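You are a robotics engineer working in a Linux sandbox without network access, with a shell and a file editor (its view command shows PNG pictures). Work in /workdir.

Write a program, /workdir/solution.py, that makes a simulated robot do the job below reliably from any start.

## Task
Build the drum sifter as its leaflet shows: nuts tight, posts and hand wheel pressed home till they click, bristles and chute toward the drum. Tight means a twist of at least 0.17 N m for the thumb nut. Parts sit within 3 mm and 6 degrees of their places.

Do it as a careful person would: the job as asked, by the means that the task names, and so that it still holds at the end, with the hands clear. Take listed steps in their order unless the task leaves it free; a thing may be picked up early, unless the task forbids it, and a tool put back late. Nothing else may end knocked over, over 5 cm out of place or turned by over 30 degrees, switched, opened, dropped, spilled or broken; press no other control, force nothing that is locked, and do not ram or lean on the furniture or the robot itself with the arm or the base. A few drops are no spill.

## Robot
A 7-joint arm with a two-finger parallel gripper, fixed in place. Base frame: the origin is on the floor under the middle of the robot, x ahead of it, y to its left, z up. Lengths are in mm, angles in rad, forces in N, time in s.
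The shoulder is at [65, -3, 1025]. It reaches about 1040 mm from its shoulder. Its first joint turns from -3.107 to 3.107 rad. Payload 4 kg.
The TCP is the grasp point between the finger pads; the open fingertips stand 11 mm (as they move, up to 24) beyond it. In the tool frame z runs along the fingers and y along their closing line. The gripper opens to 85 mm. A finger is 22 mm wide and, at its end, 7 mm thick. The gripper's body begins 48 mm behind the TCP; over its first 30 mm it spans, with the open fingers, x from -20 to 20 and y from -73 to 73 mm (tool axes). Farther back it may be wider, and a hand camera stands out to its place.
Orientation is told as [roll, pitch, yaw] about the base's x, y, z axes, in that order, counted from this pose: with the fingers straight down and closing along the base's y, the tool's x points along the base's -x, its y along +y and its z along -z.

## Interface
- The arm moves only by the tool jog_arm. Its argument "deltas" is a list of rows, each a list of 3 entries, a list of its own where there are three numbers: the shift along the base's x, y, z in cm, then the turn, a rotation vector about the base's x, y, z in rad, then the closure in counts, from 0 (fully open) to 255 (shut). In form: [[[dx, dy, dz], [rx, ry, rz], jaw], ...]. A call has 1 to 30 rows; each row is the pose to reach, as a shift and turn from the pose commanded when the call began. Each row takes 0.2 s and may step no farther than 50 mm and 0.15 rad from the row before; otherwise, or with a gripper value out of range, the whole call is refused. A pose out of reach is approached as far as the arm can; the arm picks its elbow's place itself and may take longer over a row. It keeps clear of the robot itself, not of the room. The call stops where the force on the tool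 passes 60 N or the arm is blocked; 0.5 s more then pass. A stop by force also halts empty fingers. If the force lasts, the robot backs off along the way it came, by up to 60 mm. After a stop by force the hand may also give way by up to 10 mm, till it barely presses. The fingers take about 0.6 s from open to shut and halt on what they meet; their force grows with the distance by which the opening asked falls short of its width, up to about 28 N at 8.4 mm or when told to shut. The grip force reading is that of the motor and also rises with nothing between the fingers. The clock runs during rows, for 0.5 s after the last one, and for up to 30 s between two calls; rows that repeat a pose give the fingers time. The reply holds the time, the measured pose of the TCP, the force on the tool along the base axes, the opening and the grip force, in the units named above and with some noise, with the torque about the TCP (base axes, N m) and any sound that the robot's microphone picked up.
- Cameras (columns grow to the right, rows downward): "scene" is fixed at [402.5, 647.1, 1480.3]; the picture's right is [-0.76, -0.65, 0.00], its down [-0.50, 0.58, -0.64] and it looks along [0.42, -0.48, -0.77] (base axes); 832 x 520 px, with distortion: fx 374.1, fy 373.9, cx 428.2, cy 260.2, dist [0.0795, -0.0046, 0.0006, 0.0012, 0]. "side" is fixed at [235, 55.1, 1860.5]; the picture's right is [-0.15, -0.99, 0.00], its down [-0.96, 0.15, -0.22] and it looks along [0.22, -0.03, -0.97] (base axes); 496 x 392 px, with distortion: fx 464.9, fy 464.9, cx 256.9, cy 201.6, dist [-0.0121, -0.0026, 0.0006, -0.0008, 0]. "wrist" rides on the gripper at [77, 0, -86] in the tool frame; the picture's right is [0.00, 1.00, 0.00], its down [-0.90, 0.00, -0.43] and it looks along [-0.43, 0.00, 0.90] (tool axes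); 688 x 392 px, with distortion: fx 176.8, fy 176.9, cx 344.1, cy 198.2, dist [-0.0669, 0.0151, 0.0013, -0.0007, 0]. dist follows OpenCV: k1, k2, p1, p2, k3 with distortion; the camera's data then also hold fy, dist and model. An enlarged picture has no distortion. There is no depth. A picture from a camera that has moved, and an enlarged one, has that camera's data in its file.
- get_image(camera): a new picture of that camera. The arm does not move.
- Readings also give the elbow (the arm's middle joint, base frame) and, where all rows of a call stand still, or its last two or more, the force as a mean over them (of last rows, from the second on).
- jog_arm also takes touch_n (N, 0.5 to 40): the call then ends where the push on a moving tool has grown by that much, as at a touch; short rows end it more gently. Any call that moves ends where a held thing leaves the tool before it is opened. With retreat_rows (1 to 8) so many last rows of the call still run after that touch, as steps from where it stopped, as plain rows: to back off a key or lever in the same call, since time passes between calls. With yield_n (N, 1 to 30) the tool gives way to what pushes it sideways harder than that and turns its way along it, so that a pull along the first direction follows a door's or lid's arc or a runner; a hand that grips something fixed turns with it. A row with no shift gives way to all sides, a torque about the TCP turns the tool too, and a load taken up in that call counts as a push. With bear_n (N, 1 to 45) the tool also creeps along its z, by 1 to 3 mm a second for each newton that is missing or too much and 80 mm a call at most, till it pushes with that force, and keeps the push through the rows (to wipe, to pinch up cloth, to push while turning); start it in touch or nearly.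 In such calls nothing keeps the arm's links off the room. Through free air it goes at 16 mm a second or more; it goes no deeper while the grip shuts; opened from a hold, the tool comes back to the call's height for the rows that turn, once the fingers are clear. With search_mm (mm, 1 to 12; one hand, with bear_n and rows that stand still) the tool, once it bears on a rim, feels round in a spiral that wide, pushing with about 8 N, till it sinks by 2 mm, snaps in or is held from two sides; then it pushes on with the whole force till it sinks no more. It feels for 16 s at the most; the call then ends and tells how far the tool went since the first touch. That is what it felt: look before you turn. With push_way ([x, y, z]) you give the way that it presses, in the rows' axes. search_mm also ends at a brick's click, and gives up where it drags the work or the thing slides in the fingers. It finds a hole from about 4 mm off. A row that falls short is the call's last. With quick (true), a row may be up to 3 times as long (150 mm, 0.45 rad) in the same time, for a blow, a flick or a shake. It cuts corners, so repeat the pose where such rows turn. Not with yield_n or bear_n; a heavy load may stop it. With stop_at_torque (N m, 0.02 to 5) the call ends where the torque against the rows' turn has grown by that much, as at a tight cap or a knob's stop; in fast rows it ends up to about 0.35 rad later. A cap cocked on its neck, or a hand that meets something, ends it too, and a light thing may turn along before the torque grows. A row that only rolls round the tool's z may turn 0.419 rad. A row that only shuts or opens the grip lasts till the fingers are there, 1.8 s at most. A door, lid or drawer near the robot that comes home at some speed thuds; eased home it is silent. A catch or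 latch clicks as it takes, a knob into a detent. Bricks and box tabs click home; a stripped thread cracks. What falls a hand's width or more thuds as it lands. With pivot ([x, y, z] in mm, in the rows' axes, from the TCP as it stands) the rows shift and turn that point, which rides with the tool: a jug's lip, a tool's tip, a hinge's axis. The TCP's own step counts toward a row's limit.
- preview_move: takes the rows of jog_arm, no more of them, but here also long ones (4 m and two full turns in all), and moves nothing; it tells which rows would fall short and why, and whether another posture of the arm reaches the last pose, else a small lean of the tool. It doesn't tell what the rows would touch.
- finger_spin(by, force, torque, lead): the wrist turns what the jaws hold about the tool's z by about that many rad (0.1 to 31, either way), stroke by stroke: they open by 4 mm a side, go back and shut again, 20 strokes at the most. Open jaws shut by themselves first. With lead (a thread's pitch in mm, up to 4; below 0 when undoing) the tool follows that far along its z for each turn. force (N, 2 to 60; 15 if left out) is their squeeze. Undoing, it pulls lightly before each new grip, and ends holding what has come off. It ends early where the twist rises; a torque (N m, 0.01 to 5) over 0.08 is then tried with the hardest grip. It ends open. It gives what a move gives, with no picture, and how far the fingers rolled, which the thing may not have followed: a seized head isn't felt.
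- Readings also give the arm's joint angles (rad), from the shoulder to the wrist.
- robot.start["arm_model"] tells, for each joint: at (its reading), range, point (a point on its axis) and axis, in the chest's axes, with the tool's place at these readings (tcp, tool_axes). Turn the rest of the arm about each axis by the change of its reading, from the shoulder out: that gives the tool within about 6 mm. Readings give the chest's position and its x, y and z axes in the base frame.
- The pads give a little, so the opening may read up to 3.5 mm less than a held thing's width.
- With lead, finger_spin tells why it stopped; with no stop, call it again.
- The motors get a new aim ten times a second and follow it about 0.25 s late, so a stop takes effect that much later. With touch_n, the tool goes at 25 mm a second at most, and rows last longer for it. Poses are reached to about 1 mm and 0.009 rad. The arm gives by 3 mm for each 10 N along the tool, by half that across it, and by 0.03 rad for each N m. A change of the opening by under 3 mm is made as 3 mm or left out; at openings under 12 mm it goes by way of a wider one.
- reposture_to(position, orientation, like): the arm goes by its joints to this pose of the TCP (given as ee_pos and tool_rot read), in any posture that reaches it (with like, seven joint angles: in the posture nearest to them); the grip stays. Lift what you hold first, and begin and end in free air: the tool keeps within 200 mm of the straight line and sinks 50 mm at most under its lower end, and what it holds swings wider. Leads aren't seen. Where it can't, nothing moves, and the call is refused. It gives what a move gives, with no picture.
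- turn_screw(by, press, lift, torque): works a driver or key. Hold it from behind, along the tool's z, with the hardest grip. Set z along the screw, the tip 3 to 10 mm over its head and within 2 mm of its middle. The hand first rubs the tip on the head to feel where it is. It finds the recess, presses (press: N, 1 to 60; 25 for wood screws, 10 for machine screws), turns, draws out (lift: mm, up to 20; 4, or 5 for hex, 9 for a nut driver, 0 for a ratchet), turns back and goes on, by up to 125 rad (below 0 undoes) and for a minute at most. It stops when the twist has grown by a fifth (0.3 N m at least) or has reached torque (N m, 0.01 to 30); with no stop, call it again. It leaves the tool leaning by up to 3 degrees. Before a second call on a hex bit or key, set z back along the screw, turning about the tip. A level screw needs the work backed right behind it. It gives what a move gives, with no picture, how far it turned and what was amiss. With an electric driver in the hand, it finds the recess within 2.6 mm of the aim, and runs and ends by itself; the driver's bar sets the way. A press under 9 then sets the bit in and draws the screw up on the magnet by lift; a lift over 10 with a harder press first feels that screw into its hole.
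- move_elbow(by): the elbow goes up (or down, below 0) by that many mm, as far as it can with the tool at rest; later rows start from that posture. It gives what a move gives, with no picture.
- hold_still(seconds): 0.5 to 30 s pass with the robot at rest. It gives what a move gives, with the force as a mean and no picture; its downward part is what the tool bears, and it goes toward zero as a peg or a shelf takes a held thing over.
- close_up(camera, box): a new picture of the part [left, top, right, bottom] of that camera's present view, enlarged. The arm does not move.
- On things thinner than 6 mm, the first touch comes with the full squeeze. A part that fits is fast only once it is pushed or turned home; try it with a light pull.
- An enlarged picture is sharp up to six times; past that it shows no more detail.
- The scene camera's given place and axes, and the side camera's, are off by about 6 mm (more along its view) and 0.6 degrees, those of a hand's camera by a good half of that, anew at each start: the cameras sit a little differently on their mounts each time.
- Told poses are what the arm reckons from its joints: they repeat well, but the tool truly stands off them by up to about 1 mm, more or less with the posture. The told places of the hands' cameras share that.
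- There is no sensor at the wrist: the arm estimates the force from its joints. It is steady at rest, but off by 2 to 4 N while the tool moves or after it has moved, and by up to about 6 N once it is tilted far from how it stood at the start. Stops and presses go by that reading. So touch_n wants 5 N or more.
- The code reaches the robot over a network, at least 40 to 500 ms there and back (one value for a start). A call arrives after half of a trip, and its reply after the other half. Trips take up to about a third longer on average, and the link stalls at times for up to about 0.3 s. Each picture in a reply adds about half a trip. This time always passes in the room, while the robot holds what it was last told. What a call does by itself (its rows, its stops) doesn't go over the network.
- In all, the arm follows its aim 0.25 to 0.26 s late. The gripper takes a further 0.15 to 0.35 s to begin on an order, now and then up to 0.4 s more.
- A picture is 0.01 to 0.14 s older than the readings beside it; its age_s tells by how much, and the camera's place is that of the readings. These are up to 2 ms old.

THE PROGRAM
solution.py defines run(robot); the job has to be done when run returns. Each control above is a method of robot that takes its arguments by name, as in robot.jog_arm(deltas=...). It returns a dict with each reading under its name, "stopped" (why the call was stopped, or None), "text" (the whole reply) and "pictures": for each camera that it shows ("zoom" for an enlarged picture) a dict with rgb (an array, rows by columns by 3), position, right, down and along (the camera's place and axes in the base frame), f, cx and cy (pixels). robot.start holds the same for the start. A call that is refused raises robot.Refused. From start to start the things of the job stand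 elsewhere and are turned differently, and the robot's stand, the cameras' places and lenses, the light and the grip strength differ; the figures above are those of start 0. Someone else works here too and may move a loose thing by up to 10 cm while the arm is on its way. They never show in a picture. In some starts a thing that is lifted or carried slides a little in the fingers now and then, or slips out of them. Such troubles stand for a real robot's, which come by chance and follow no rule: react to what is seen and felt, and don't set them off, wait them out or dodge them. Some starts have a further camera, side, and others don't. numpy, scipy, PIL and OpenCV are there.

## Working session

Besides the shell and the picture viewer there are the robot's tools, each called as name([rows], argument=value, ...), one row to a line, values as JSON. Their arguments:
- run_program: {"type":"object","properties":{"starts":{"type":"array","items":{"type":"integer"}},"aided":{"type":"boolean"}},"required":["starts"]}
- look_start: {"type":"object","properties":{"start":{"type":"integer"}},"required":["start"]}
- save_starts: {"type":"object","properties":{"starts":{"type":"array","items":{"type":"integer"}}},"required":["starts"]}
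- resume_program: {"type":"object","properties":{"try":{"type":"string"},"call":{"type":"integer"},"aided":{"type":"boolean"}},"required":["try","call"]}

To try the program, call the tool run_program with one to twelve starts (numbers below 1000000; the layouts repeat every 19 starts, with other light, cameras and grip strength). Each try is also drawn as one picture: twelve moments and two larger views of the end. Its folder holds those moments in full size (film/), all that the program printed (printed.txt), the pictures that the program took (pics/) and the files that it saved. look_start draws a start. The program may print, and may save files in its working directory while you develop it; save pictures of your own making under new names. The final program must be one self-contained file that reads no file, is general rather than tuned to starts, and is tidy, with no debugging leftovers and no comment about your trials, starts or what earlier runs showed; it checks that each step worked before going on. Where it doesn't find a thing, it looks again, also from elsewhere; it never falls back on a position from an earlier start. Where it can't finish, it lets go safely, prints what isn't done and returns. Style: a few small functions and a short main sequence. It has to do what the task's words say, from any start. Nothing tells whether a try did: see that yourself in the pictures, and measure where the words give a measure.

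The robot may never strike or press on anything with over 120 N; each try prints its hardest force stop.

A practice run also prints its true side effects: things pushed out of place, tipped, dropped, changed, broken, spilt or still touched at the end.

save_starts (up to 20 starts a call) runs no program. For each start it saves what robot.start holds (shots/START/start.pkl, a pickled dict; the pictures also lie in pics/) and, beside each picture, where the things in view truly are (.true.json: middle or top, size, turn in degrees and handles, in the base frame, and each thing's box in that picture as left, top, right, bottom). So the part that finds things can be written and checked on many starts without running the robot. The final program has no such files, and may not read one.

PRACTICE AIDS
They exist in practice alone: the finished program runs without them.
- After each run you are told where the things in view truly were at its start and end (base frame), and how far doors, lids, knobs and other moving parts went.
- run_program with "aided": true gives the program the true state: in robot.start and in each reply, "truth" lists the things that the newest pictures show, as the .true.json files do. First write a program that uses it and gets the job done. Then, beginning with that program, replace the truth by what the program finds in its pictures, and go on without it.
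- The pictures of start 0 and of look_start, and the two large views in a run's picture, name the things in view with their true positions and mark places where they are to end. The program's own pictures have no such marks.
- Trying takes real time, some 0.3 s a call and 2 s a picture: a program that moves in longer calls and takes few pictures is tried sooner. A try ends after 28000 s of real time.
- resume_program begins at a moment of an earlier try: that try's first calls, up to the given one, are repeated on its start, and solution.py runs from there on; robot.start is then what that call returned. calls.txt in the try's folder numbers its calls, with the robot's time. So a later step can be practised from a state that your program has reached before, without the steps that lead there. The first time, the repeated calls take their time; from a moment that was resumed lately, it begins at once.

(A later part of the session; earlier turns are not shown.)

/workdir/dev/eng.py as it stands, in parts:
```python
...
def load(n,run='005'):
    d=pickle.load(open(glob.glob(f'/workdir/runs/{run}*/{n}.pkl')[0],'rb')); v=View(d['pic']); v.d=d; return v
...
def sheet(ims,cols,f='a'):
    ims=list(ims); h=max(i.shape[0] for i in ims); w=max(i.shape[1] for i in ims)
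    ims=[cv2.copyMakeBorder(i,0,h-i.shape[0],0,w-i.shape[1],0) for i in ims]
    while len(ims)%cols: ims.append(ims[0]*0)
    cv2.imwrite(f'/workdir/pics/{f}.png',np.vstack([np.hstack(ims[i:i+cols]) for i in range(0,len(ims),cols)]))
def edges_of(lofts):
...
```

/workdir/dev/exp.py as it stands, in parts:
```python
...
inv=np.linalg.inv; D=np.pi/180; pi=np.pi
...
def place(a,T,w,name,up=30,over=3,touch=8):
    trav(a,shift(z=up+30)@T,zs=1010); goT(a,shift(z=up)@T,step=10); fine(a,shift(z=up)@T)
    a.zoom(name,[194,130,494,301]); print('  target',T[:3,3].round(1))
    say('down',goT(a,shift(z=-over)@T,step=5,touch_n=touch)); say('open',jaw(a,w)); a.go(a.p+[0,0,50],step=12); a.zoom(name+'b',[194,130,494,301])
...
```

View /workdir/pics/a.png

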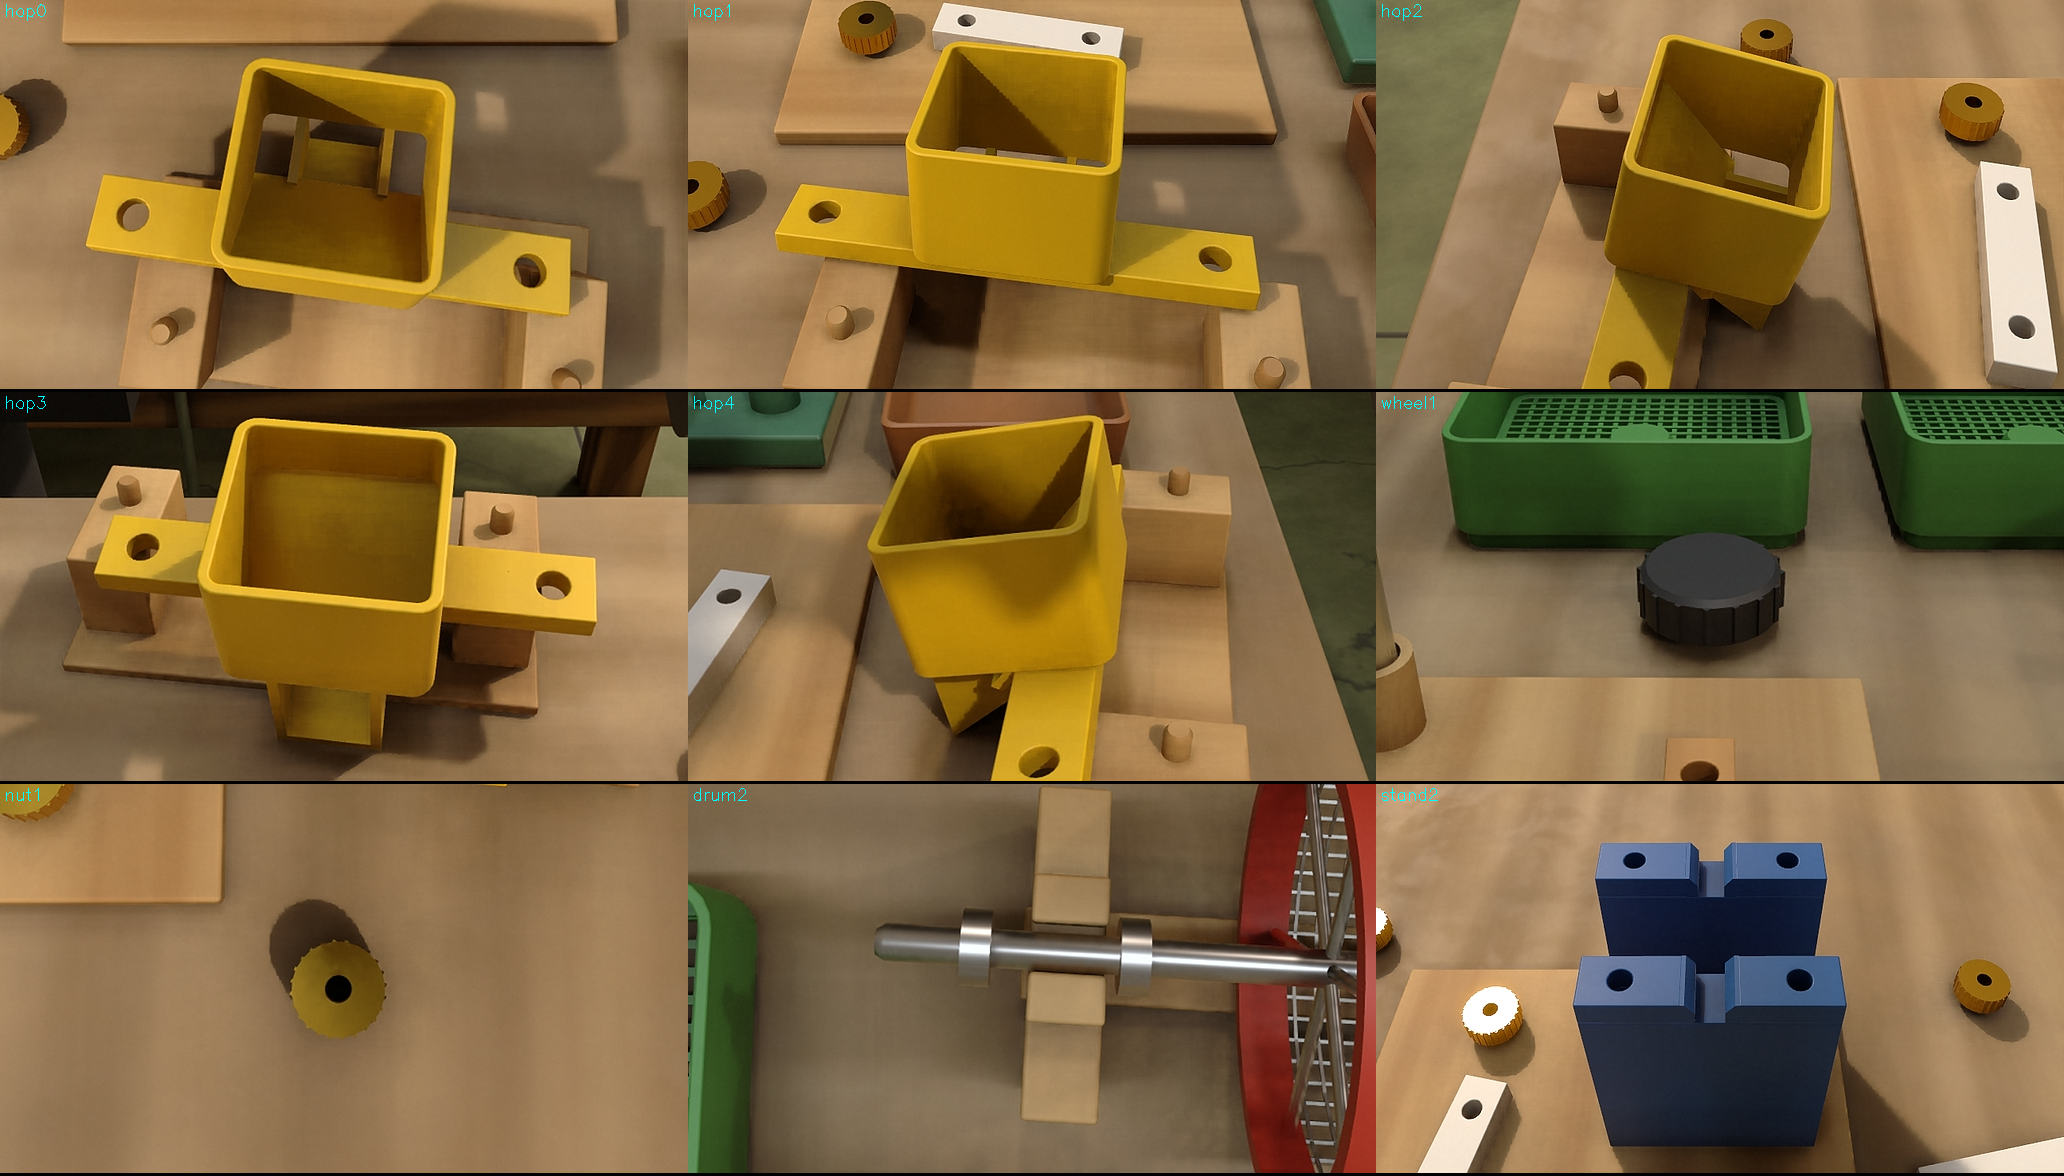

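```bash
cd /workdir; cat > src/10_head.py <<'EOF'
"""Builds the drum sifter. Lengths are in mm, angles in rad, poses are 4 x 4 matrices."""
from collections import namedtuple
from functools import cached_property

import cv2
import numpy as np
from numpy import pi
from numpy.linalg import inv, norm
from scipy.spatial.transform import Rotation

RANDOM = np.random.default_rng(0)
UP = np.array([0, 0, 1.0])


# ---------------------------------------------------------------- poses

def nudge(step):
    """The pose, or stack of poses, made of a shift and a rotation vector."""
    step = np.asarray(step, float)
    T = np.zeros(step.shape[:-1] + (4, 4))
    T[..., :3, :3] = Rotation.from_rotvec(step[..., 3:]).as_matrix()
    T[..., :3, 3], T[..., 3, 3] = step[..., :3], 1
    return T


def shift(x=0, y=0, z=0):
    return nudge([x, y, z, 0, 0, 0])


def turn(x=0, y=0, z=0):
    return nudge([0, 0, 0, x, y, z])


def rotvec(T):
    return Rotation.from_matrix(T[..., :3, :3]).as_rotvec()


def apply(T, points):
    return np.asarray(points) @ T[:3, :3].T + T[:3, 3]


def unit(v):
    return v / (norm(v, axis=-1, keepdims=True) + 1e-12)


def swing(a, b):
    """The shortest turn that takes direction a to direction b."""
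    axis = np.cross(a, b)
    return turn(*unit(axis + [1e-9, 0, 0]) * np.arctan2(norm(axis), np.dot(a, b)))


def about(frame, motion):
    """A motion given in the axes of a frame, as seen from outside."""
    return frame @ motion @ inv(frame)
EOF
cat > src/20_shapes.py <<'EOF'


# ---------------------------------------------------------------- shapes: each loft is a stack of rings

def lathe(profile, x=0, y=0, sides=24):
    a = np.arange(sides) * 2 * pi / sides
    return np.array([np.c_[x + r * np.cos(a), y + r * np.sin(a), np.full(sides, z)] for r, z in profile])


def tub(profile, x=0, y=0):
    """Rounded rectangles: half length, half width, corner radius, height."""
    arc = np.linspace(0, 1, 5 if any(row[2] for row in profile) else 1)
    corners = [(1, 1), (-1, 1), (-1, -1), (1, -1)]
    return np.array([[(x + sx * (hx - r) + r * np.cos(a), y + sy * (hy - r) + r * np.sin(a), z)
                      for k, (sx, sy) in enumerate(corners) for a in (k + arc) * pi / 2] for hx, hy, r, z in profile])


def block(x0, x1, y0, y1, z0, z1):
    hx, hy = (x1 - x0) / 2, (y1 - y0) / 2
    return tub([(0, 0, 0, z0), (hx, hy, 0, z0), (hx, hy, 0, z1), (0, 0, 0, z1)], x0 + hx, y0 + hy)


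def bore(x, y, radius, bottom, top):
    """The two mouths of a hole along z."""
    return [lathe([(radius + 0.1, top), (radius, top), (radius, top - 0.3)], x, y, 16),
            lathe([(radius, bottom + 0.3), (radius, bottom), (radius + 0.1, bottom)], x, y, 16)]


def quads_of(loft):
    following = np.roll(loft, -1, 1)
    return np.stack([loft[:-1], following[:-1], following[1:], loft[1:]], 2)


def areas(quads):
    """Outward normals, as long as the quads are large."""
    return np.cross(quads[..., 2, :] - quads[..., 0, :], quads[..., 3, :] - quads[..., 1, :]) / 2


def scatter(lofts, count):
    """Random points on the surface, and the normals there."""
    quads = np.concatenate([quads_of(loft).reshape(-1, 4, 3) for loft in lofts])
    size = norm(areas(quads), axis=1)
    q = quads[RANDOM.choice(len(quads), count, p=size / size.sum())]
    s, t = RANDOM.random((2, count, 1))
    return (1 - t) * ((1 - s) * q[:, 0] + s * q[:, 1]) + t * ((1 - s) * q[:, 3] + s * q[:, 2]), unit(areas(q))


class Shape:
    """A rigid shape. Painted lofts have its colour, bare ones only show edges, dull ones only take up room."""

    def __init__(self, colour, painted, bare=(), dull=()):
        self.colour = colour
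        lofts = [*painted, *bare, *dull]
        self.quads = np.concatenate([quads_of(loft).reshape(-1, 4, 3) for loft in lofts])
        self.paint, self.paint_normal = scatter(painted, 80)
        self._sample_edges([*painted, *bare])
        corners = self.quads.reshape(-1, 3)
        self.centre = (corners.min(0) + corners.max(0)) / 2
        self.radius = norm(corners - self.centre, axis=1).max()
        self.corners = np.unique(corners.round(1), axis=0)
        skin = scatter(lofts, int(min(norm(areas(self.quads), axis=1).sum() / 25, 3000)))[0]
        self.cloud = np.concatenate([skin, self.corners, self.edge[self.sharp]])

    def _sample_edges(self, lofts):
        rows = []
        for loft in lofts:
            n = unit(areas(quads_of(loft)))
            rows += [np.stack([loft[1:-1], np.roll(loft, -1, 1)[1:-1], n[:-1], n[1:]], 2),
                     np.stack([loft[:-1], loft[1:], np.roll(n, 1, 1), n], 2)]
        rows = np.concatenate([row.reshape(-1, 4, 3) for row in rows])
        length, flat = norm(rows[:, 1] - rows[:, 0], axis=1), (rows[:, 2] * rows[:, 3]).sum(1)
        counts = np.ceil(length / max(2, np.ptp(self.quads) / 50)).astype(int) * (length > 0.5) * (flat < 0.9999)
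        rows, flat = rows.repeat(counts, 0), flat.repeat(counts)
        share = np.concatenate([(np.arange(n) + 0.5) / n for n in counts if n])[:, None]
        self.edge = rows[:, 0] + share * (rows[:, 1] - rows[:, 0])
        self.tangent, self.normals, self.sharp = unit(rows[:, 1] - rows[:, 0]), rows[:, 2:], flat < 0.8
        chance = np.where(self.sharp, 1, 0.4)
        self.few = RANDOM.choice(len(chance), 200, p=chance / chance.sum())


def pan_shape(colour, hx):
    return Shape(colour, [tub([(0, 0, 0, 0), (hx - 4, 46, 6, 0), (hx, 50, 6, 30), (hx - 2.5, 47.5, 3.5, 30),
                               (hx - 6.2, 43.8, 3.5, 2.5), (0, 0, 0, 2.5)])])


def stand_shape():
    outline = [(-40, 0), (40, 0), (40, 100), (7.5, 100), (4.5, 97), (4.5, 90),
               (-4.5, 90), (-4.5, 97), (-7.5, 100), (-40, 100)]
    slab = np.array([[(x, k * y, 50 + k * (z - 50)) for y, z in outline]
                     for x, k in [(-9, 0), (-9, 1), (9, 1), (9, 0)]])
    return Shape('blue', [slab], bore(0, -27, 4, 0, 100) + bore(0, 27, 4, 0, 100))


def drum_shape():
    """The axle lies along x, with its long end ahead."""
    def along_x(profile, sides=24):
        return apply(turn(y=pi / 2), lathe(profile, sides=sides))
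    rings = [along_x([(47, a + 1), (47, a), (52, a), (52, a + 12), (47, a + 12), (47, a + 11)], 48) for a in (-75, 63)]
    axle = [along_x([(0, -136), (4, -136), (4, -78)]), along_x([(4, 78), (4, 158), (2.5, 160), (0, 160)])]
    collars = [along_x([(4, a - 3), (8, a - 3), (8, a + 3), (4, a + 3)]) for a in (-106, 106, 138)]
    return Shape('red', rings, axle + collars, [along_x([(49, -63), (49, 63)])])


def hopper_shape():
    box = tub([(25.5, 26.5, 2.5, -2), (28, 29, 5, -2), (28, 29, 5, 39), (25.5, 26.5, 2.5, 39), (25.5, 26.5, 2.5, 5)])
    chute = apply(shift(0, 0, -10) @ turn(y=pi / 4), block(0, 34, -14, 14, -7, 7))
    return Shape('yellow', [box, block(-23, -1, -72, 72, -10, -3)],
                 bore(-12, -60, 5, -10, -3) + bore(-12, 60, 5, -10, -3), [chute])


PLATE, ROD_TIP = 18, 142.5
RODS = [(x, y) for x in (-120, 120) for y in (-27, 27)]
SOCKETS = [(-120, 60), (-120, -60), (-60, 68), (60, 68)]
BASE = Shape('teal', [block(-149.5, 149.5, -84.5, 84.5, 0, PLATE)],
             [lathe([(11, PLATE), (11, 34), (7.5, 34), (7.5, 33.7)], x, y) for x, y in SOCKETS]
             + [lathe([(3, PLATE), (3, ROD_TIP - 1.5), (2, ROD_TIP), (0, ROD_TIP)], x, y, 12) for x, y in RODS])
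LONG_PAN, SHORT_PAN = pan_shape('brown', 62), pan_shape('pink', 30)
STAND, DRUM, HOPPER = stand_shape(), drum_shape(), hopper_shape()
KEEPER = Shape('white', [block(-9, 9, -40, 40, 0, 12)], bore(0, -27, 4, 0, 12) + bore(0, 27, 4, 0, 12))
NUT = Shape('brass', [lathe([(3, 0.3), (3, 0), (6.5, 0), (6.5, 5), (11.1, 5), (11.1, 15), (3, 15), (3, 14.7)])])
WHEEL = Shape('black', [lathe([(0, 0), (9, 0), (9, 7), (21, 7), (23.3, 9), (23.3, 23), (21, 25), (0, 25)])])
POST = Shape('steel', [lathe([(0, 0), (7, 0), (7, 139.5), (4, 139.5), (4, 146.5), (2, 150), (0, 150)])])
BRUSH = Shape('black', [block(-55, 55, -35, -9, 5, 13)],
              [block(-74, 74, -9, 9, 0, 18)] + bore(-60, 0, 5, 0, 18) + bore(60, 0, 5, 0, 18))
EOF
cat > src/30_view.py <<'EOF'


# ---------------------------------------------------------------- pictures

class View:
    """An enlarged picture of the wrist camera; mount is the error of that camera's told place."""

    def __init__(self, picture, mount, screens=np.zeros((0, 4, 3))):
        self.rgb, self.f, self.middle = picture['rgb'], picture['f'], np.array([picture['cx'], picture['cy']])
        axes = np.array([picture['right'], picture['down'], picture['along']]).T
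        self.told = nudge([*picture['position'], *Rotation.from_matrix(axes).as_rotvec()])
        self.camera, self.screens, self.tints = self.told @ mount, screens, {}
        self.log = cv2.GaussianBlur(np.log(self.rgb.astype('f4') + 20), (0, 0), 0.6)

    def pixels(self, points):
        return points[..., :2] / np.maximum(points[..., 2:], 1) * self.f + self.middle

    def shows(self, points):
        """Whether points, given in the camera's axes, lie within the picture."""
        uv = self.pixels(points)
        return (uv > 2).all(-1) & (uv < np.array(self.rgb.shape[1::-1]) - 3).all(-1) & (points[..., 2] > 20)

    def steps(self, uv, normal, reach):
        """Offsets and weights of the steps in colour along short lines across expected edges."""
        along = np.arange(-reach - 2, reach + 3.0)
        grid = (uv[:, None, None] + along[:, None, None] * normal[:, None, None]
                + np.array([[-1.2], [0], [1.2]]) * (normal[:, ::-1] * [1, -1])[:, None, None])
        lines = cv2.remap(self.log, grid.astype('f4').reshape(len(uv), -1, 2), None, cv2.INTER_LINEAR,
                          borderMode=cv2.BORDER_REPLICATE).reshape(len(uv), len(along), 3, 3).mean(2)
        slope = norm(lines[:, 2:] - lines[:, :-2], axis=2)
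        a, b, c = slope[:, :-2], slope[:, 1:-1], slope[:, 2:]
        offset = along[2:-2] + np.clip(0.5 * (a - c) / np.minimum(a - 2 * b + c, -1e-6), -0.5, 0.5)
        return offset, np.where((b > a) & (b >= c), b * b / (b * b + 0.12 ** 2), 0)


def hidden(points, quads):
    """Which points lie behind some quad, seen from the origin."""
    normal = unit(areas(quads))
    level = (normal * quads[:, 0]).sum(1)
    quads, normal, level = (a[level < 0].astype('f4') for a in (quads, normal, level))
    points = points.T.astype('f4')
    covered = normal @ points < level[:, None] - 0.8
    for k in range(4):
        covered &= np.cross(quads[:, k], quads[:, (k + 1) % 4]) @ points <= 0
    return covered.any(0)


def in_sight(shape, view, M, points, facing):
    """Indices of the facing points that the view shows, with the shape at M in the camera's axes."""
    points = apply(M, points)
    index = np.flatnonzero(facing & view.shows(points))
    return index[~hidden(points[index], np.concatenate([apply(M, shape.quads), apply(inv(view.camera), view.screens)]))]


def outline(shape, view, M):
    """The edge points in sight, their pixels, and the directions across the edges there."""
    front = np.einsum('nkj,nj->nk', shape.normals, inv(M)[:3, 3] - shape.edge) > 0
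    index = in_sight(shape, view, M, shape.edge, np.where(shape.sharp, front.any(1), front[:, 0] != front[:, 1]))
    points = shape.edge[index]
    uv = view.pixels(apply(M, points))
    return points, uv, unit(view.pixels(apply(M, points + 0.1 * shape.tangent[index])) - uv)[:, ::-1] * [1, -1]


def fit(sightings, place, spread, reaches=(6, 3, 2)):
    """The parameters x at which the edges of (shape, view) pairs, put at place(x), match their pictures."""
    spread = np.array(spread, float) + 1e-6
    x = np.zeros(len(spread))
    for reach in reaches:
        seen = [(k, view, *outline(shape, view, M)) for k, ((shape, view), M) in enumerate(zip(sightings, place(x)))]
        seen = [item for item in seen if len(item[2])]
        if not seen:
            break

        def moved(x):
            M = place(x)
            return np.concatenate([((view.pixels(apply(M[k], points)) - uv) * normal).sum(1)
                                   for k, view, points, uv, normal in seen])
        offset, weight = map(np.concatenate, zip(*[view.steps(uv, n, reach + 1) for _, view, _, uv, n in seen]))
        now = moved(x)
        slopes = np.array([(moved(x + 1e-3 * step) - now) / 1e-3 for step in np.diag(spread)]).T
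        for blur in np.geomspace(reach / 2, max(reach / 6, 0.7), 8):
            error = offset - moved(x)[:, None]
            share = weight * np.exp(-0.5 * (error / blur) ** 2)
            share /= (share.sum(1, keepdims=True) + 0.15) * 8 * blur ** 2
            stiffness = (slopes.T * share.sum(1)) @ slopes + np.eye(len(x))
            x = x + spread * np.linalg.solve(stiffness, slopes.T @ (share * error).sum(1) - x / spread)
    return x


def refine(shape, T, views, spread, frame=None, reaches=(6, 3, 2)):
    """Fits a pose; spread tells how far it may shift and turn in the axes of a frame, by default about its middle."""
    frame = shift(*apply(T, shape.centre)) if frame is None else frame
    eyes, inner = [inv(view.camera) @ frame for view in views], inv(frame) @ T
    x = fit([(shape, view) for view in views], lambda x: np.array(eyes) @ (nudge(x) @ inner), spread, reaches)
    return frame @ nudge(x) @ inner
EOF
cat > dev/lib.py <<'EOF'
import glob,pickle,json,time,sys
for _f in sorted(glob.glob('/workdir/src/*.py')): exec(compile(open(_f).read(),_f,'exec'))
np.set_printoptions(precision=3,suppress=True,linewidth=170)
D=pi/180
def survey_of(s,mount=np.eye(4)):
    d=pickle.load(open(f'/workdir/sv/{s}.pkl','rb')); return [View(v['pic'],mount) for v in d['views']]
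def truth_of(s):
    T={}
    for f in glob.glob(f'/workdir/shots/{s%19}/pics/*.true.json'):
        for t in json.load(open(f))['things']: T[(t['name'],tuple(t['centre']))]=t
    return [T[k] for k in sorted(T)]
NAMES={'long catch pan':LONG_PAN,'short catch pan':SHORT_PAN,'drum stand':STAND,'axle keeper':KEEPER,'mesh drum':DRUM,'drum brush':BRUSH,'feed hopper':HOPPER,'thumb nut':NUT,'hand wheel':WHEEL,'metal post':POST}
def draw(v,pairs,k=1,col=(255,255,0)):
    im=cv2.resize(v.rgb[:,:,::-1],None,fx=k,fy=k,interpolation=cv2.INTER_CUBIC)
    for sh,T in pairs:
        for u in (outline(sh,v,inv(v.camera)@T)[1]+.5)*k-.5: cv2.circle(im,tuple(np.round(u*16).astype(int)),int(8*k**.5),col,-1,cv2.LINE_AA,4)
    return im
def crop(v,sh,T,size=(330,260),kmax=4,pad=30):
    uv=np.clip(v.pixels(apply(inv(v.camera)@T,sh.corners)),0,v.rgb.shape[1::-1]); c=(uv.max(0)+uv.min(0))/2; ext=np.ptp(uv,axis=0)+pad
    k=min(size[0]/ext[0],size[1]/ext[1],kmax); return cv2.getRectSubPix(draw(v,[(sh,T)],k),size,tuple(c*k))
def label(im,t): cv2.putText(im,t,(3,14),0,.45,(0,0,0),3); cv2.putText(im,t,(3,14),0,.45,(255,255,255),1); return im
def sheet(ims,cols,f='a'):
    ims=list(ims); h=max(i.shape[0] for i in ims); w=max(i.shape[1] for i in ims)
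    ims=[cv2.copyMakeBorder(i,0,h-i.shape[0],0,w-i.shape[1],0) for i in ims]
    while len(ims)%cols: ims.append(ims[0]*0)
    cv2.imwrite(f'/workdir/pics/{f}.png',np.vstack([np.hstack(ims[i:i+cols]) for i in range(0,len(ims),cols)]))
EOF
cat > dev/colors.py <<'EOF'
from lib import *
OFF={'drum brush':0,'axle keeper':0,'drum stand':0}
out={}
for s in range(19):
    V=survey_of(s); wood=[]
    for t in truth_of(s):
        sh=NAMES[t['name']]
        if t['tilt']>3 and sh is not DRUM: continue
        yaw=t['yaw']*D+(pi/2 if sh is DRUM else 0)
        T=shift(*t['centre'])@turn(z=yaw)@shift(*-sh.centre)
        vs=[v for v in V if v.shows(apply(inv(v.camera)@T,sh.centre))]
        for v in vs:
            Tv=refine(sh,T,[v],[5,5,.1,0,0,.02],reaches=(10,5,2)); M=inv(v.camera)@Tv
            i=in_sight(sh,v,M,sh.paint,((inv(M)[:3,3]-sh.paint)*sh.paint_normal).sum(1)>0)
            uv=v.pixels(apply(M,sh.paint[i])).round().astype(int)
            out.setdefault(t['name'],[]).append((s,v.rgb[uv[:,1],uv[:,0]]))
            if sh in (NUT,KEEPER):
                P=apply(inv(v.camera),np.c_[t['centre'][:2]+RANDOM.normal(size=(40,2))*45,np.full(40,740)]); uv=v.pixels(P[v.shows(P)]).astype(int)
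                out.setdefault('wood',[]).append((s,v.rgb[uv[:,1],uv[:,0]]))
pickle.dump(out,open('/workdir/dev/colors.pkl','wb'))
for s in range(19):
    print(s,[ (n[-6:],np.median(np.concatenate([c for k,c in out[n] if k==s]),0).astype(int).tolist()) for n in ('wood','axle keeper','thumb nut','long catch pan','hand wheel')])
EOF
cd dev; time python3 colors.py; python3 -c "import matplotlib; print(matplotlib.__version__)"
```

```text
0 [('wood', [157, 126, 87]), ('keeper', [220, 207, 189]), ('mb nut', [117, 84, 22]), ('ch pan', [114, 73, 45]), (' wheel', [66, 65, 64])]
1 [('wood', [179, 142, 105]), ('keeper', [183, 167, 174]), ('mb nut', [138, 97, 32]), ('ch pan', [159, 107, 78]), (' wheel', [84, 80, 80])]
2 [('wood', [154, 124, 87]), ('keeper', [226, 212, 190]), ('mb nut', [126, 88, 23]), ('ch pan', [132, 88, 55]), (' wheel', [66, 64, 59])]
3 [('wood', [193, 154, 106]), ('keeper', [254, 250, 215]), ('mb nut', [149, 103, 25]), ('ch pan', [161, 105, 63]), (' wheel', [87, 82, 76])]
4 [('wood', [189, 151, 106]), ('keeper', [253, 246, 222]), ('mb nut', [142, 96, 34]), ('ch pan', [167, 118, 80]), (' wheel', [85, 81, 76])]
5 [('wood', [197, 157, 113]), ('keeper', [254, 254, 238]), ('mb nut', [156, 110, 30]), ('ch pan', [185, 130, 93]), (' wheel', [106, 100, 97])]
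6 [('wood', [207, 142, 96]), ('keeper', [254, 227, 195]), ('mb nut', [176, 108, 26]), ('ch pan', [190, 112, 67]), (' wheel', [123, 99, 87])]
7 [('wood', [186, 156, 115]), ('keeper', [245, 231, 208]), ('mb nut', [159, 119, 35]), ('ch pan', [160, 113, 76]), (' wheel', [82, 79, 77])]
8 [('wood', [171, 138, 98]), ('keeper', [238, 224, 199]), ('mb nut', [142, 103, 33]), ('ch pan', [145, 103, 66]), (' wheel', [91, 88, 82])]
9 [('wood', [154, 124, 85]), ('keeper', [229, 216, 192]), ('mb nut', [132, 96, 23]), ('ch pan', [123, 82, 51]), (' wheel', [63, 62, 58])]
10 [('wood', [192, 165, 129]), ('keeper', [254, 254, 250]), ('mb nut', [144, 115, 52]), ('ch pan', [159, 108, 70]), (' wheel', [104, 106, 100])]
11 [('wood', [150, 125, 88]), ('keeper', [211, 211, 191]), ('mb nut', [151, 122, 40]), ('ch pan', [136, 97, 65]), (' wheel', [78, 78, 74])]
12 [('wood', [175, 143, 101]), ('keeper', [228, 228, 206]), ('mb nut', [133, 95, 22]), ('ch pan', [144, 101, 65]), (' wheel', [100, 100, 96])]
13 [('wood', [153, 122, 85]), ('keeper', [207, 188, 166]), ('mb nut', [129, 91, 23]), ('ch pan', [130, 89, 56]), (' wheel', [61, 58, 53])]
14 [('wood', [197, 152, 106]), ('keeper', [247, 244, 221]), ('mb nut', [193, 144, 48]), ('ch pan', [155, 102, 68]), (' wheel', [105, 99, 95])]
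15 [('wood', [164, 127, 86]), ('keeper', [190, 169, 146]), ('mb nut', [127, 87, 21]), ('ch pan', [144, 99, 63]), (' wheel', [93, 85, 77])]
16 [('wood', [154, 116, 83]), ('keeper', [189, 171, 158]), ('mb nut', [131, 89, 27]), ('ch pan', [142, 95, 68]), (' wheel', [79, 72, 72])]
17 [('wood', [159, 127, 88]), ('keeper', [209, 201, 179]), ('mb nut', [131, 94, 26]), ('ch pan', [141, 100, 64]), (' wheel', [84, 81, 72])]
18 [('wood', [139, 114, 78]), ('keeper', [202, 193, 178]), ('mb nut', [127, 93, 28]), ('ch pan', [121, 84, 55]), (' wheel', [72, 70, 60])]
real	0m10.133s
user	0m12.746s
sys	0m0.305s
Traceback (most recent call last):
  File "<string>", line 1, in <module>
    import matplotlib; print(matplotlib.__version__)
    ^^^^^^^^^^^^^^^^^
ModuleNotFoundError: No module named 'matplotlib'
```

```bash
cd /workdir; ls; ls src dev; cat src/10_head.py src/20_shapes.py
```

```text
dev
pics
runs
shots
solution.py
src
start0
sv
tt.py
dev:
base.py
cal0.npy
colors.pkl
colors.py
eng.py
exp.py
kin.py
lib.py
m1.py
m2.py
m3.py
mh.py
mont.py
ortho.py
run.py

src:
10_head.py
20_shapes.py
30_view.py
"""Builds the drum sifter. Lengths are in mm, angles in rad, poses are 4 x 4 matrices."""
from collections import namedtuple
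from functools import cached_property

import cv2
import numpy as np
from numpy import pi
from numpy.linalg import inv, norm
from scipy.spatial.transform import Rotation

RANDOM = np.random.default_rng(0)
UP = np.array([0, 0, 1.0])


# ---------------------------------------------------------------- poses

def nudge(step):
    """The pose, or stack of poses, made of a shift and a rotation vector."""
    step = np.asarray(step, float)
    T = np.zeros(step.shape[:-1] + (4, 4))
    T[..., :3, :3] = Rotation.from_rotvec(step[..., 3:]).as_matrix()
    T[..., :3, 3], T[..., 3, 3] = step[..., :3], 1
    return T


def shift(x=0, y=0, z=0):
    return nudge([x, y, z, 0, 0, 0])


def turn(x=0, y=0, z=0):
    return nudge([0, 0, 0, x, y, z])


def rotvec(T):
    return Rotation.from_matrix(T[..., :3, :3]).as_rotvec()


def apply(T, points):
    return np.asarray(points) @ T[:3, :3].T + T[:3, 3]


def unit(v):
    return v / (norm(v, axis=-1, keepdims=True) + 1e-12)


def swing(a, b):
    """The shortest turn that takes direction a to direction b."""
    axis = np.cross(a, b)
    return turn(*unit(axis + [1e-9, 0, 0]) * np.arctan2(norm(axis), np.dot(a, b)))


def about(frame, motion):
    """A motion given in the axes of a frame, as seen from outside."""
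    return frame @ motion @ inv(frame)


# ---------------------------------------------------------------- shapes: each loft is a stack of rings

def lathe(profile, x=0, y=0, sides=24):
    a = np.arange(sides) * 2 * pi / sides
    return np.array([np.c_[x + r * np.cos(a), y + r * np.sin(a), np.full(sides, z)] for r, z in profile])


def tub(profile, x=0, y=0):
    """Rounded rectangles: half length, half width, corner radius, height."""
    arc = np.linspace(0, 1, 5 if any(row[2] for row in profile) else 1)
    corners = [(1, 1), (-1, 1), (-1, -1), (1, -1)]
    return np.array([[(x + sx * (hx - r) + r * np.cos(a), y + sy * (hy - r) + r * np.sin(a), z)
                      for k, (sx, sy) in enumerate(corners) for a in (k + arc) * pi / 2] for hx, hy, r, z in profile])


def block(x0, x1, y0, y1, z0, z1):
    hx, hy = (x1 - x0) / 2, (y1 - y0) / 2
    return tub([(0, 0, 0, z0), (hx, hy, 0, z0), (hx, hy, 0, z1), (0, 0, 0, z1)], x0 + hx, y0 + hy)


def bore(x, y, radius, bottom, top):
    """The two mouths of a hole along z."""
    return [lathe([(radius + 0.1, top), (radius, top), (radius, top - 0.3)], x, y, 16),
            lathe([(radius, bottom + 0.3), (radius, bottom), (radius + 0.1, bottom)], x, y, 16)]


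def quads_of(loft):
    following = np.roll(loft, -1, 1)
    return np.stack([loft[:-1], following[:-1], following[1:], loft[1:]], 2)


def areas(quads):
    """Outward normals, as long as the quads are large."""
    return np.cross(quads[..., 2, :] - quads[..., 0, :], quads[..., 3, :] - quads[..., 1, :]) / 2


def scatter(lofts, count):
    """Random points on the surface, and the normals there."""
    quads = np.concatenate([quads_of(loft).reshape(-1, 4, 3) for loft in lofts])
    size = norm(areas(quads), axis=1)
    q = quads[RANDOM.choice(len(quads), count, p=size / size.sum())]
    s, t = RANDOM.random((2, count, 1))
    return (1 - t) * ((1 - s) * q[:, 0] + s * q[:, 1]) + t * ((1 - s) * q[:, 3] + s * q[:, 2]), unit(areas(q))


class Shape:
    """A rigid shape. Painted lofts have its colour, bare ones only show edges, dull ones only take up room."""

    def __init__(self, colour, painted, bare=(), dull=()):
        self.colour = colour
        lofts = [*painted, *bare, *dull]
        self.quads = np.concatenate([quads_of(loft).reshape(-1, 4, 3) for loft in lofts])
        self.paint, self.paint_normal = scatter(painted, 80)
        self._sample_edges([*painted, *bare])
        corners = self.quads.reshape(-1, 3)
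        self.centre = (corners.min(0) + corners.max(0)) / 2
        self.radius = norm(corners - self.centre, axis=1).max()
        self.corners = np.unique(corners.round(1), axis=0)
        skin = scatter(lofts, int(min(norm(areas(self.quads), axis=1).sum() / 25, 3000)))[0]
        self.cloud = np.concatenate([skin, self.corners, self.edge[self.sharp]])

    def _sample_edges(self, lofts):
        rows = []
        for loft in lofts:
            n = unit(areas(quads_of(loft)))
            rows += [np.stack([loft[1:-1], np.roll(loft, -1, 1)[1:-1], n[:-1], n[1:]], 2),
                     np.stack([loft[:-1], loft[1:], np.roll(n, 1, 1), n], 2)]
        rows = np.concatenate([row.reshape(-1, 4, 3) for row in rows])
        length, flat = norm(rows[:, 1] - rows[:, 0], axis=1), (rows[:, 2] * rows[:, 3]).sum(1)
        counts = np.ceil(length / max(2, np.ptp(self.quads) / 50)).astype(int) * (length > 0.5) * (flat < 0.9999)
        rows, flat = rows.repeat(counts, 0), flat.repeat(counts)
        share = np.concatenate([(np.arange(n) + 0.5) / n for n in counts if n])[:, None]
        self.edge = rows[:, 0] + share * (rows[:, 1] - rows[:, 0])
        self.tangent, self.normals, self.sharp = unit(rows[:, 1] - rows[:, 0]), rows[:, 2:], flat < 0.8
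        chance = np.where(self.sharp, 1, 0.4)
        self.few = RANDOM.choice(len(chance), 200, p=chance / chance.sum())


def pan_shape(colour, hx):
    return Shape(colour, [tub([(0, 0, 0, 0), (hx - 4, 46, 6, 0), (hx, 50, 6, 30), (hx - 2.5, 47.5, 3.5, 30),
                               (hx - 6.2, 43.8, 3.5, 2.5), (0, 0, 0, 2.5)])])


def stand_shape():
    outline = [(-40, 0), (40, 0), (40, 100), (7.5, 100), (4.5, 97), (4.5, 90),
               (-4.5, 90), (-4.5, 97), (-7.5, 100), (-40, 100)]
    slab = np.array([[(x, k * y, 50 + k * (z - 50)) for y, z in outline]
                     for x, k in [(-9, 0), (-9, 1), (9, 1), (9, 0)]])
    return Shape('blue', [slab], bore(0, -27, 4, 0, 100) + bore(0, 27, 4, 0, 100))


def drum_shape():
    """The axle lies along x, with its long end ahead."""
    def along_x(profile, sides=24):
        return apply(turn(y=pi / 2), lathe(profile, sides=sides))
    rings = [along_x([(47, a + 1), (47, a), (52, a), (52, a + 12), (47, a + 12), (47, a + 11)], 48) for a in (-75, 63)]
    axle = [along_x([(0, -136), (4, -136), (4, -78)]), along_x([(4, 78), (4, 158), (2.5, 160), (0, 160)])]
    collars = [along_x([(4, a - 3), (8, a - 3), (8, a + 3), (4, a + 3)]) for a in (-106, 106, 138)]
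    return Shape('red', rings, axle + collars, [along_x([(49, -63), (49, 63)])])


def hopper_shape():
    box = tub([(25.5, 26.5, 2.5, -2), (28, 29, 5, -2), (28, 29, 5, 39), (25.5, 26.5, 2.5, 39), (25.5, 26.5, 2.5, 5)])
    chute = apply(shift(0, 0, -10) @ turn(y=pi / 4), block(0, 34, -14, 14, -7, 7))
    return Shape('yellow', [box, block(-23, -1, -72, 72, -10, -3)],
                 bore(-12, -60, 5, -10, -3) + bore(-12, 60, 5, -10, -3), [chute])


PLATE, ROD_TIP = 18, 142.5
RODS = [(x, y) for x in (-120, 120) for y in (-27, 27)]
SOCKETS = [(-120, 60), (-120, -60), (-60, 68), (60, 68)]
BASE = Shape('teal', [block(-149.5, 149.5, -84.5, 84.5, 0, PLATE)],
             [lathe([(11, PLATE), (11, 34), (7.5, 34), (7.5, 33.7)], x, y) for x, y in SOCKETS]
             + [lathe([(3, PLATE), (3, ROD_TIP - 1.5), (2, ROD_TIP), (0, ROD_TIP)], x, y, 12) for x, y in RODS])
LONG_PAN, SHORT_PAN = pan_shape('brown', 62), pan_shape('pink', 30)
STAND, DRUM, HOPPER = stand_shape(), drum_shape(), hopper_shape()
KEEPER = Shape('white', [block(-9, 9, -40, 40, 0, 12)], bore(0, -27, 4, 0, 12) + bore(0, 27, 4, 0, 12))
NUT = Shape('brass', [lathe([(3, 0.3), (3, 0), (6.5, 0), (6.5, 5), (11.1, 5), (11.1, 15), (3, 15), (3, 14.7)])])
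WHEEL = Shape('black', [lathe([(0, 0), (9, 0), (9, 7), (21, 7), (23.3, 9), (23.3, 23), (21, 25), (0, 25)])])
POST = Shape('steel', [lathe([(0, 0), (7, 0), (7, 139.5), (4, 139.5), (4, 146.5), (2, 150), (0, 150)])])
BRUSH = Shape('black', [block(-55, 55, -35, -9, 5, 13)],
              [block(-74, 74, -9, 9, 0, 18)] + bore(-60, 0, 5, 0, 18) + bore(60, 0, 5, 0, 18))
```

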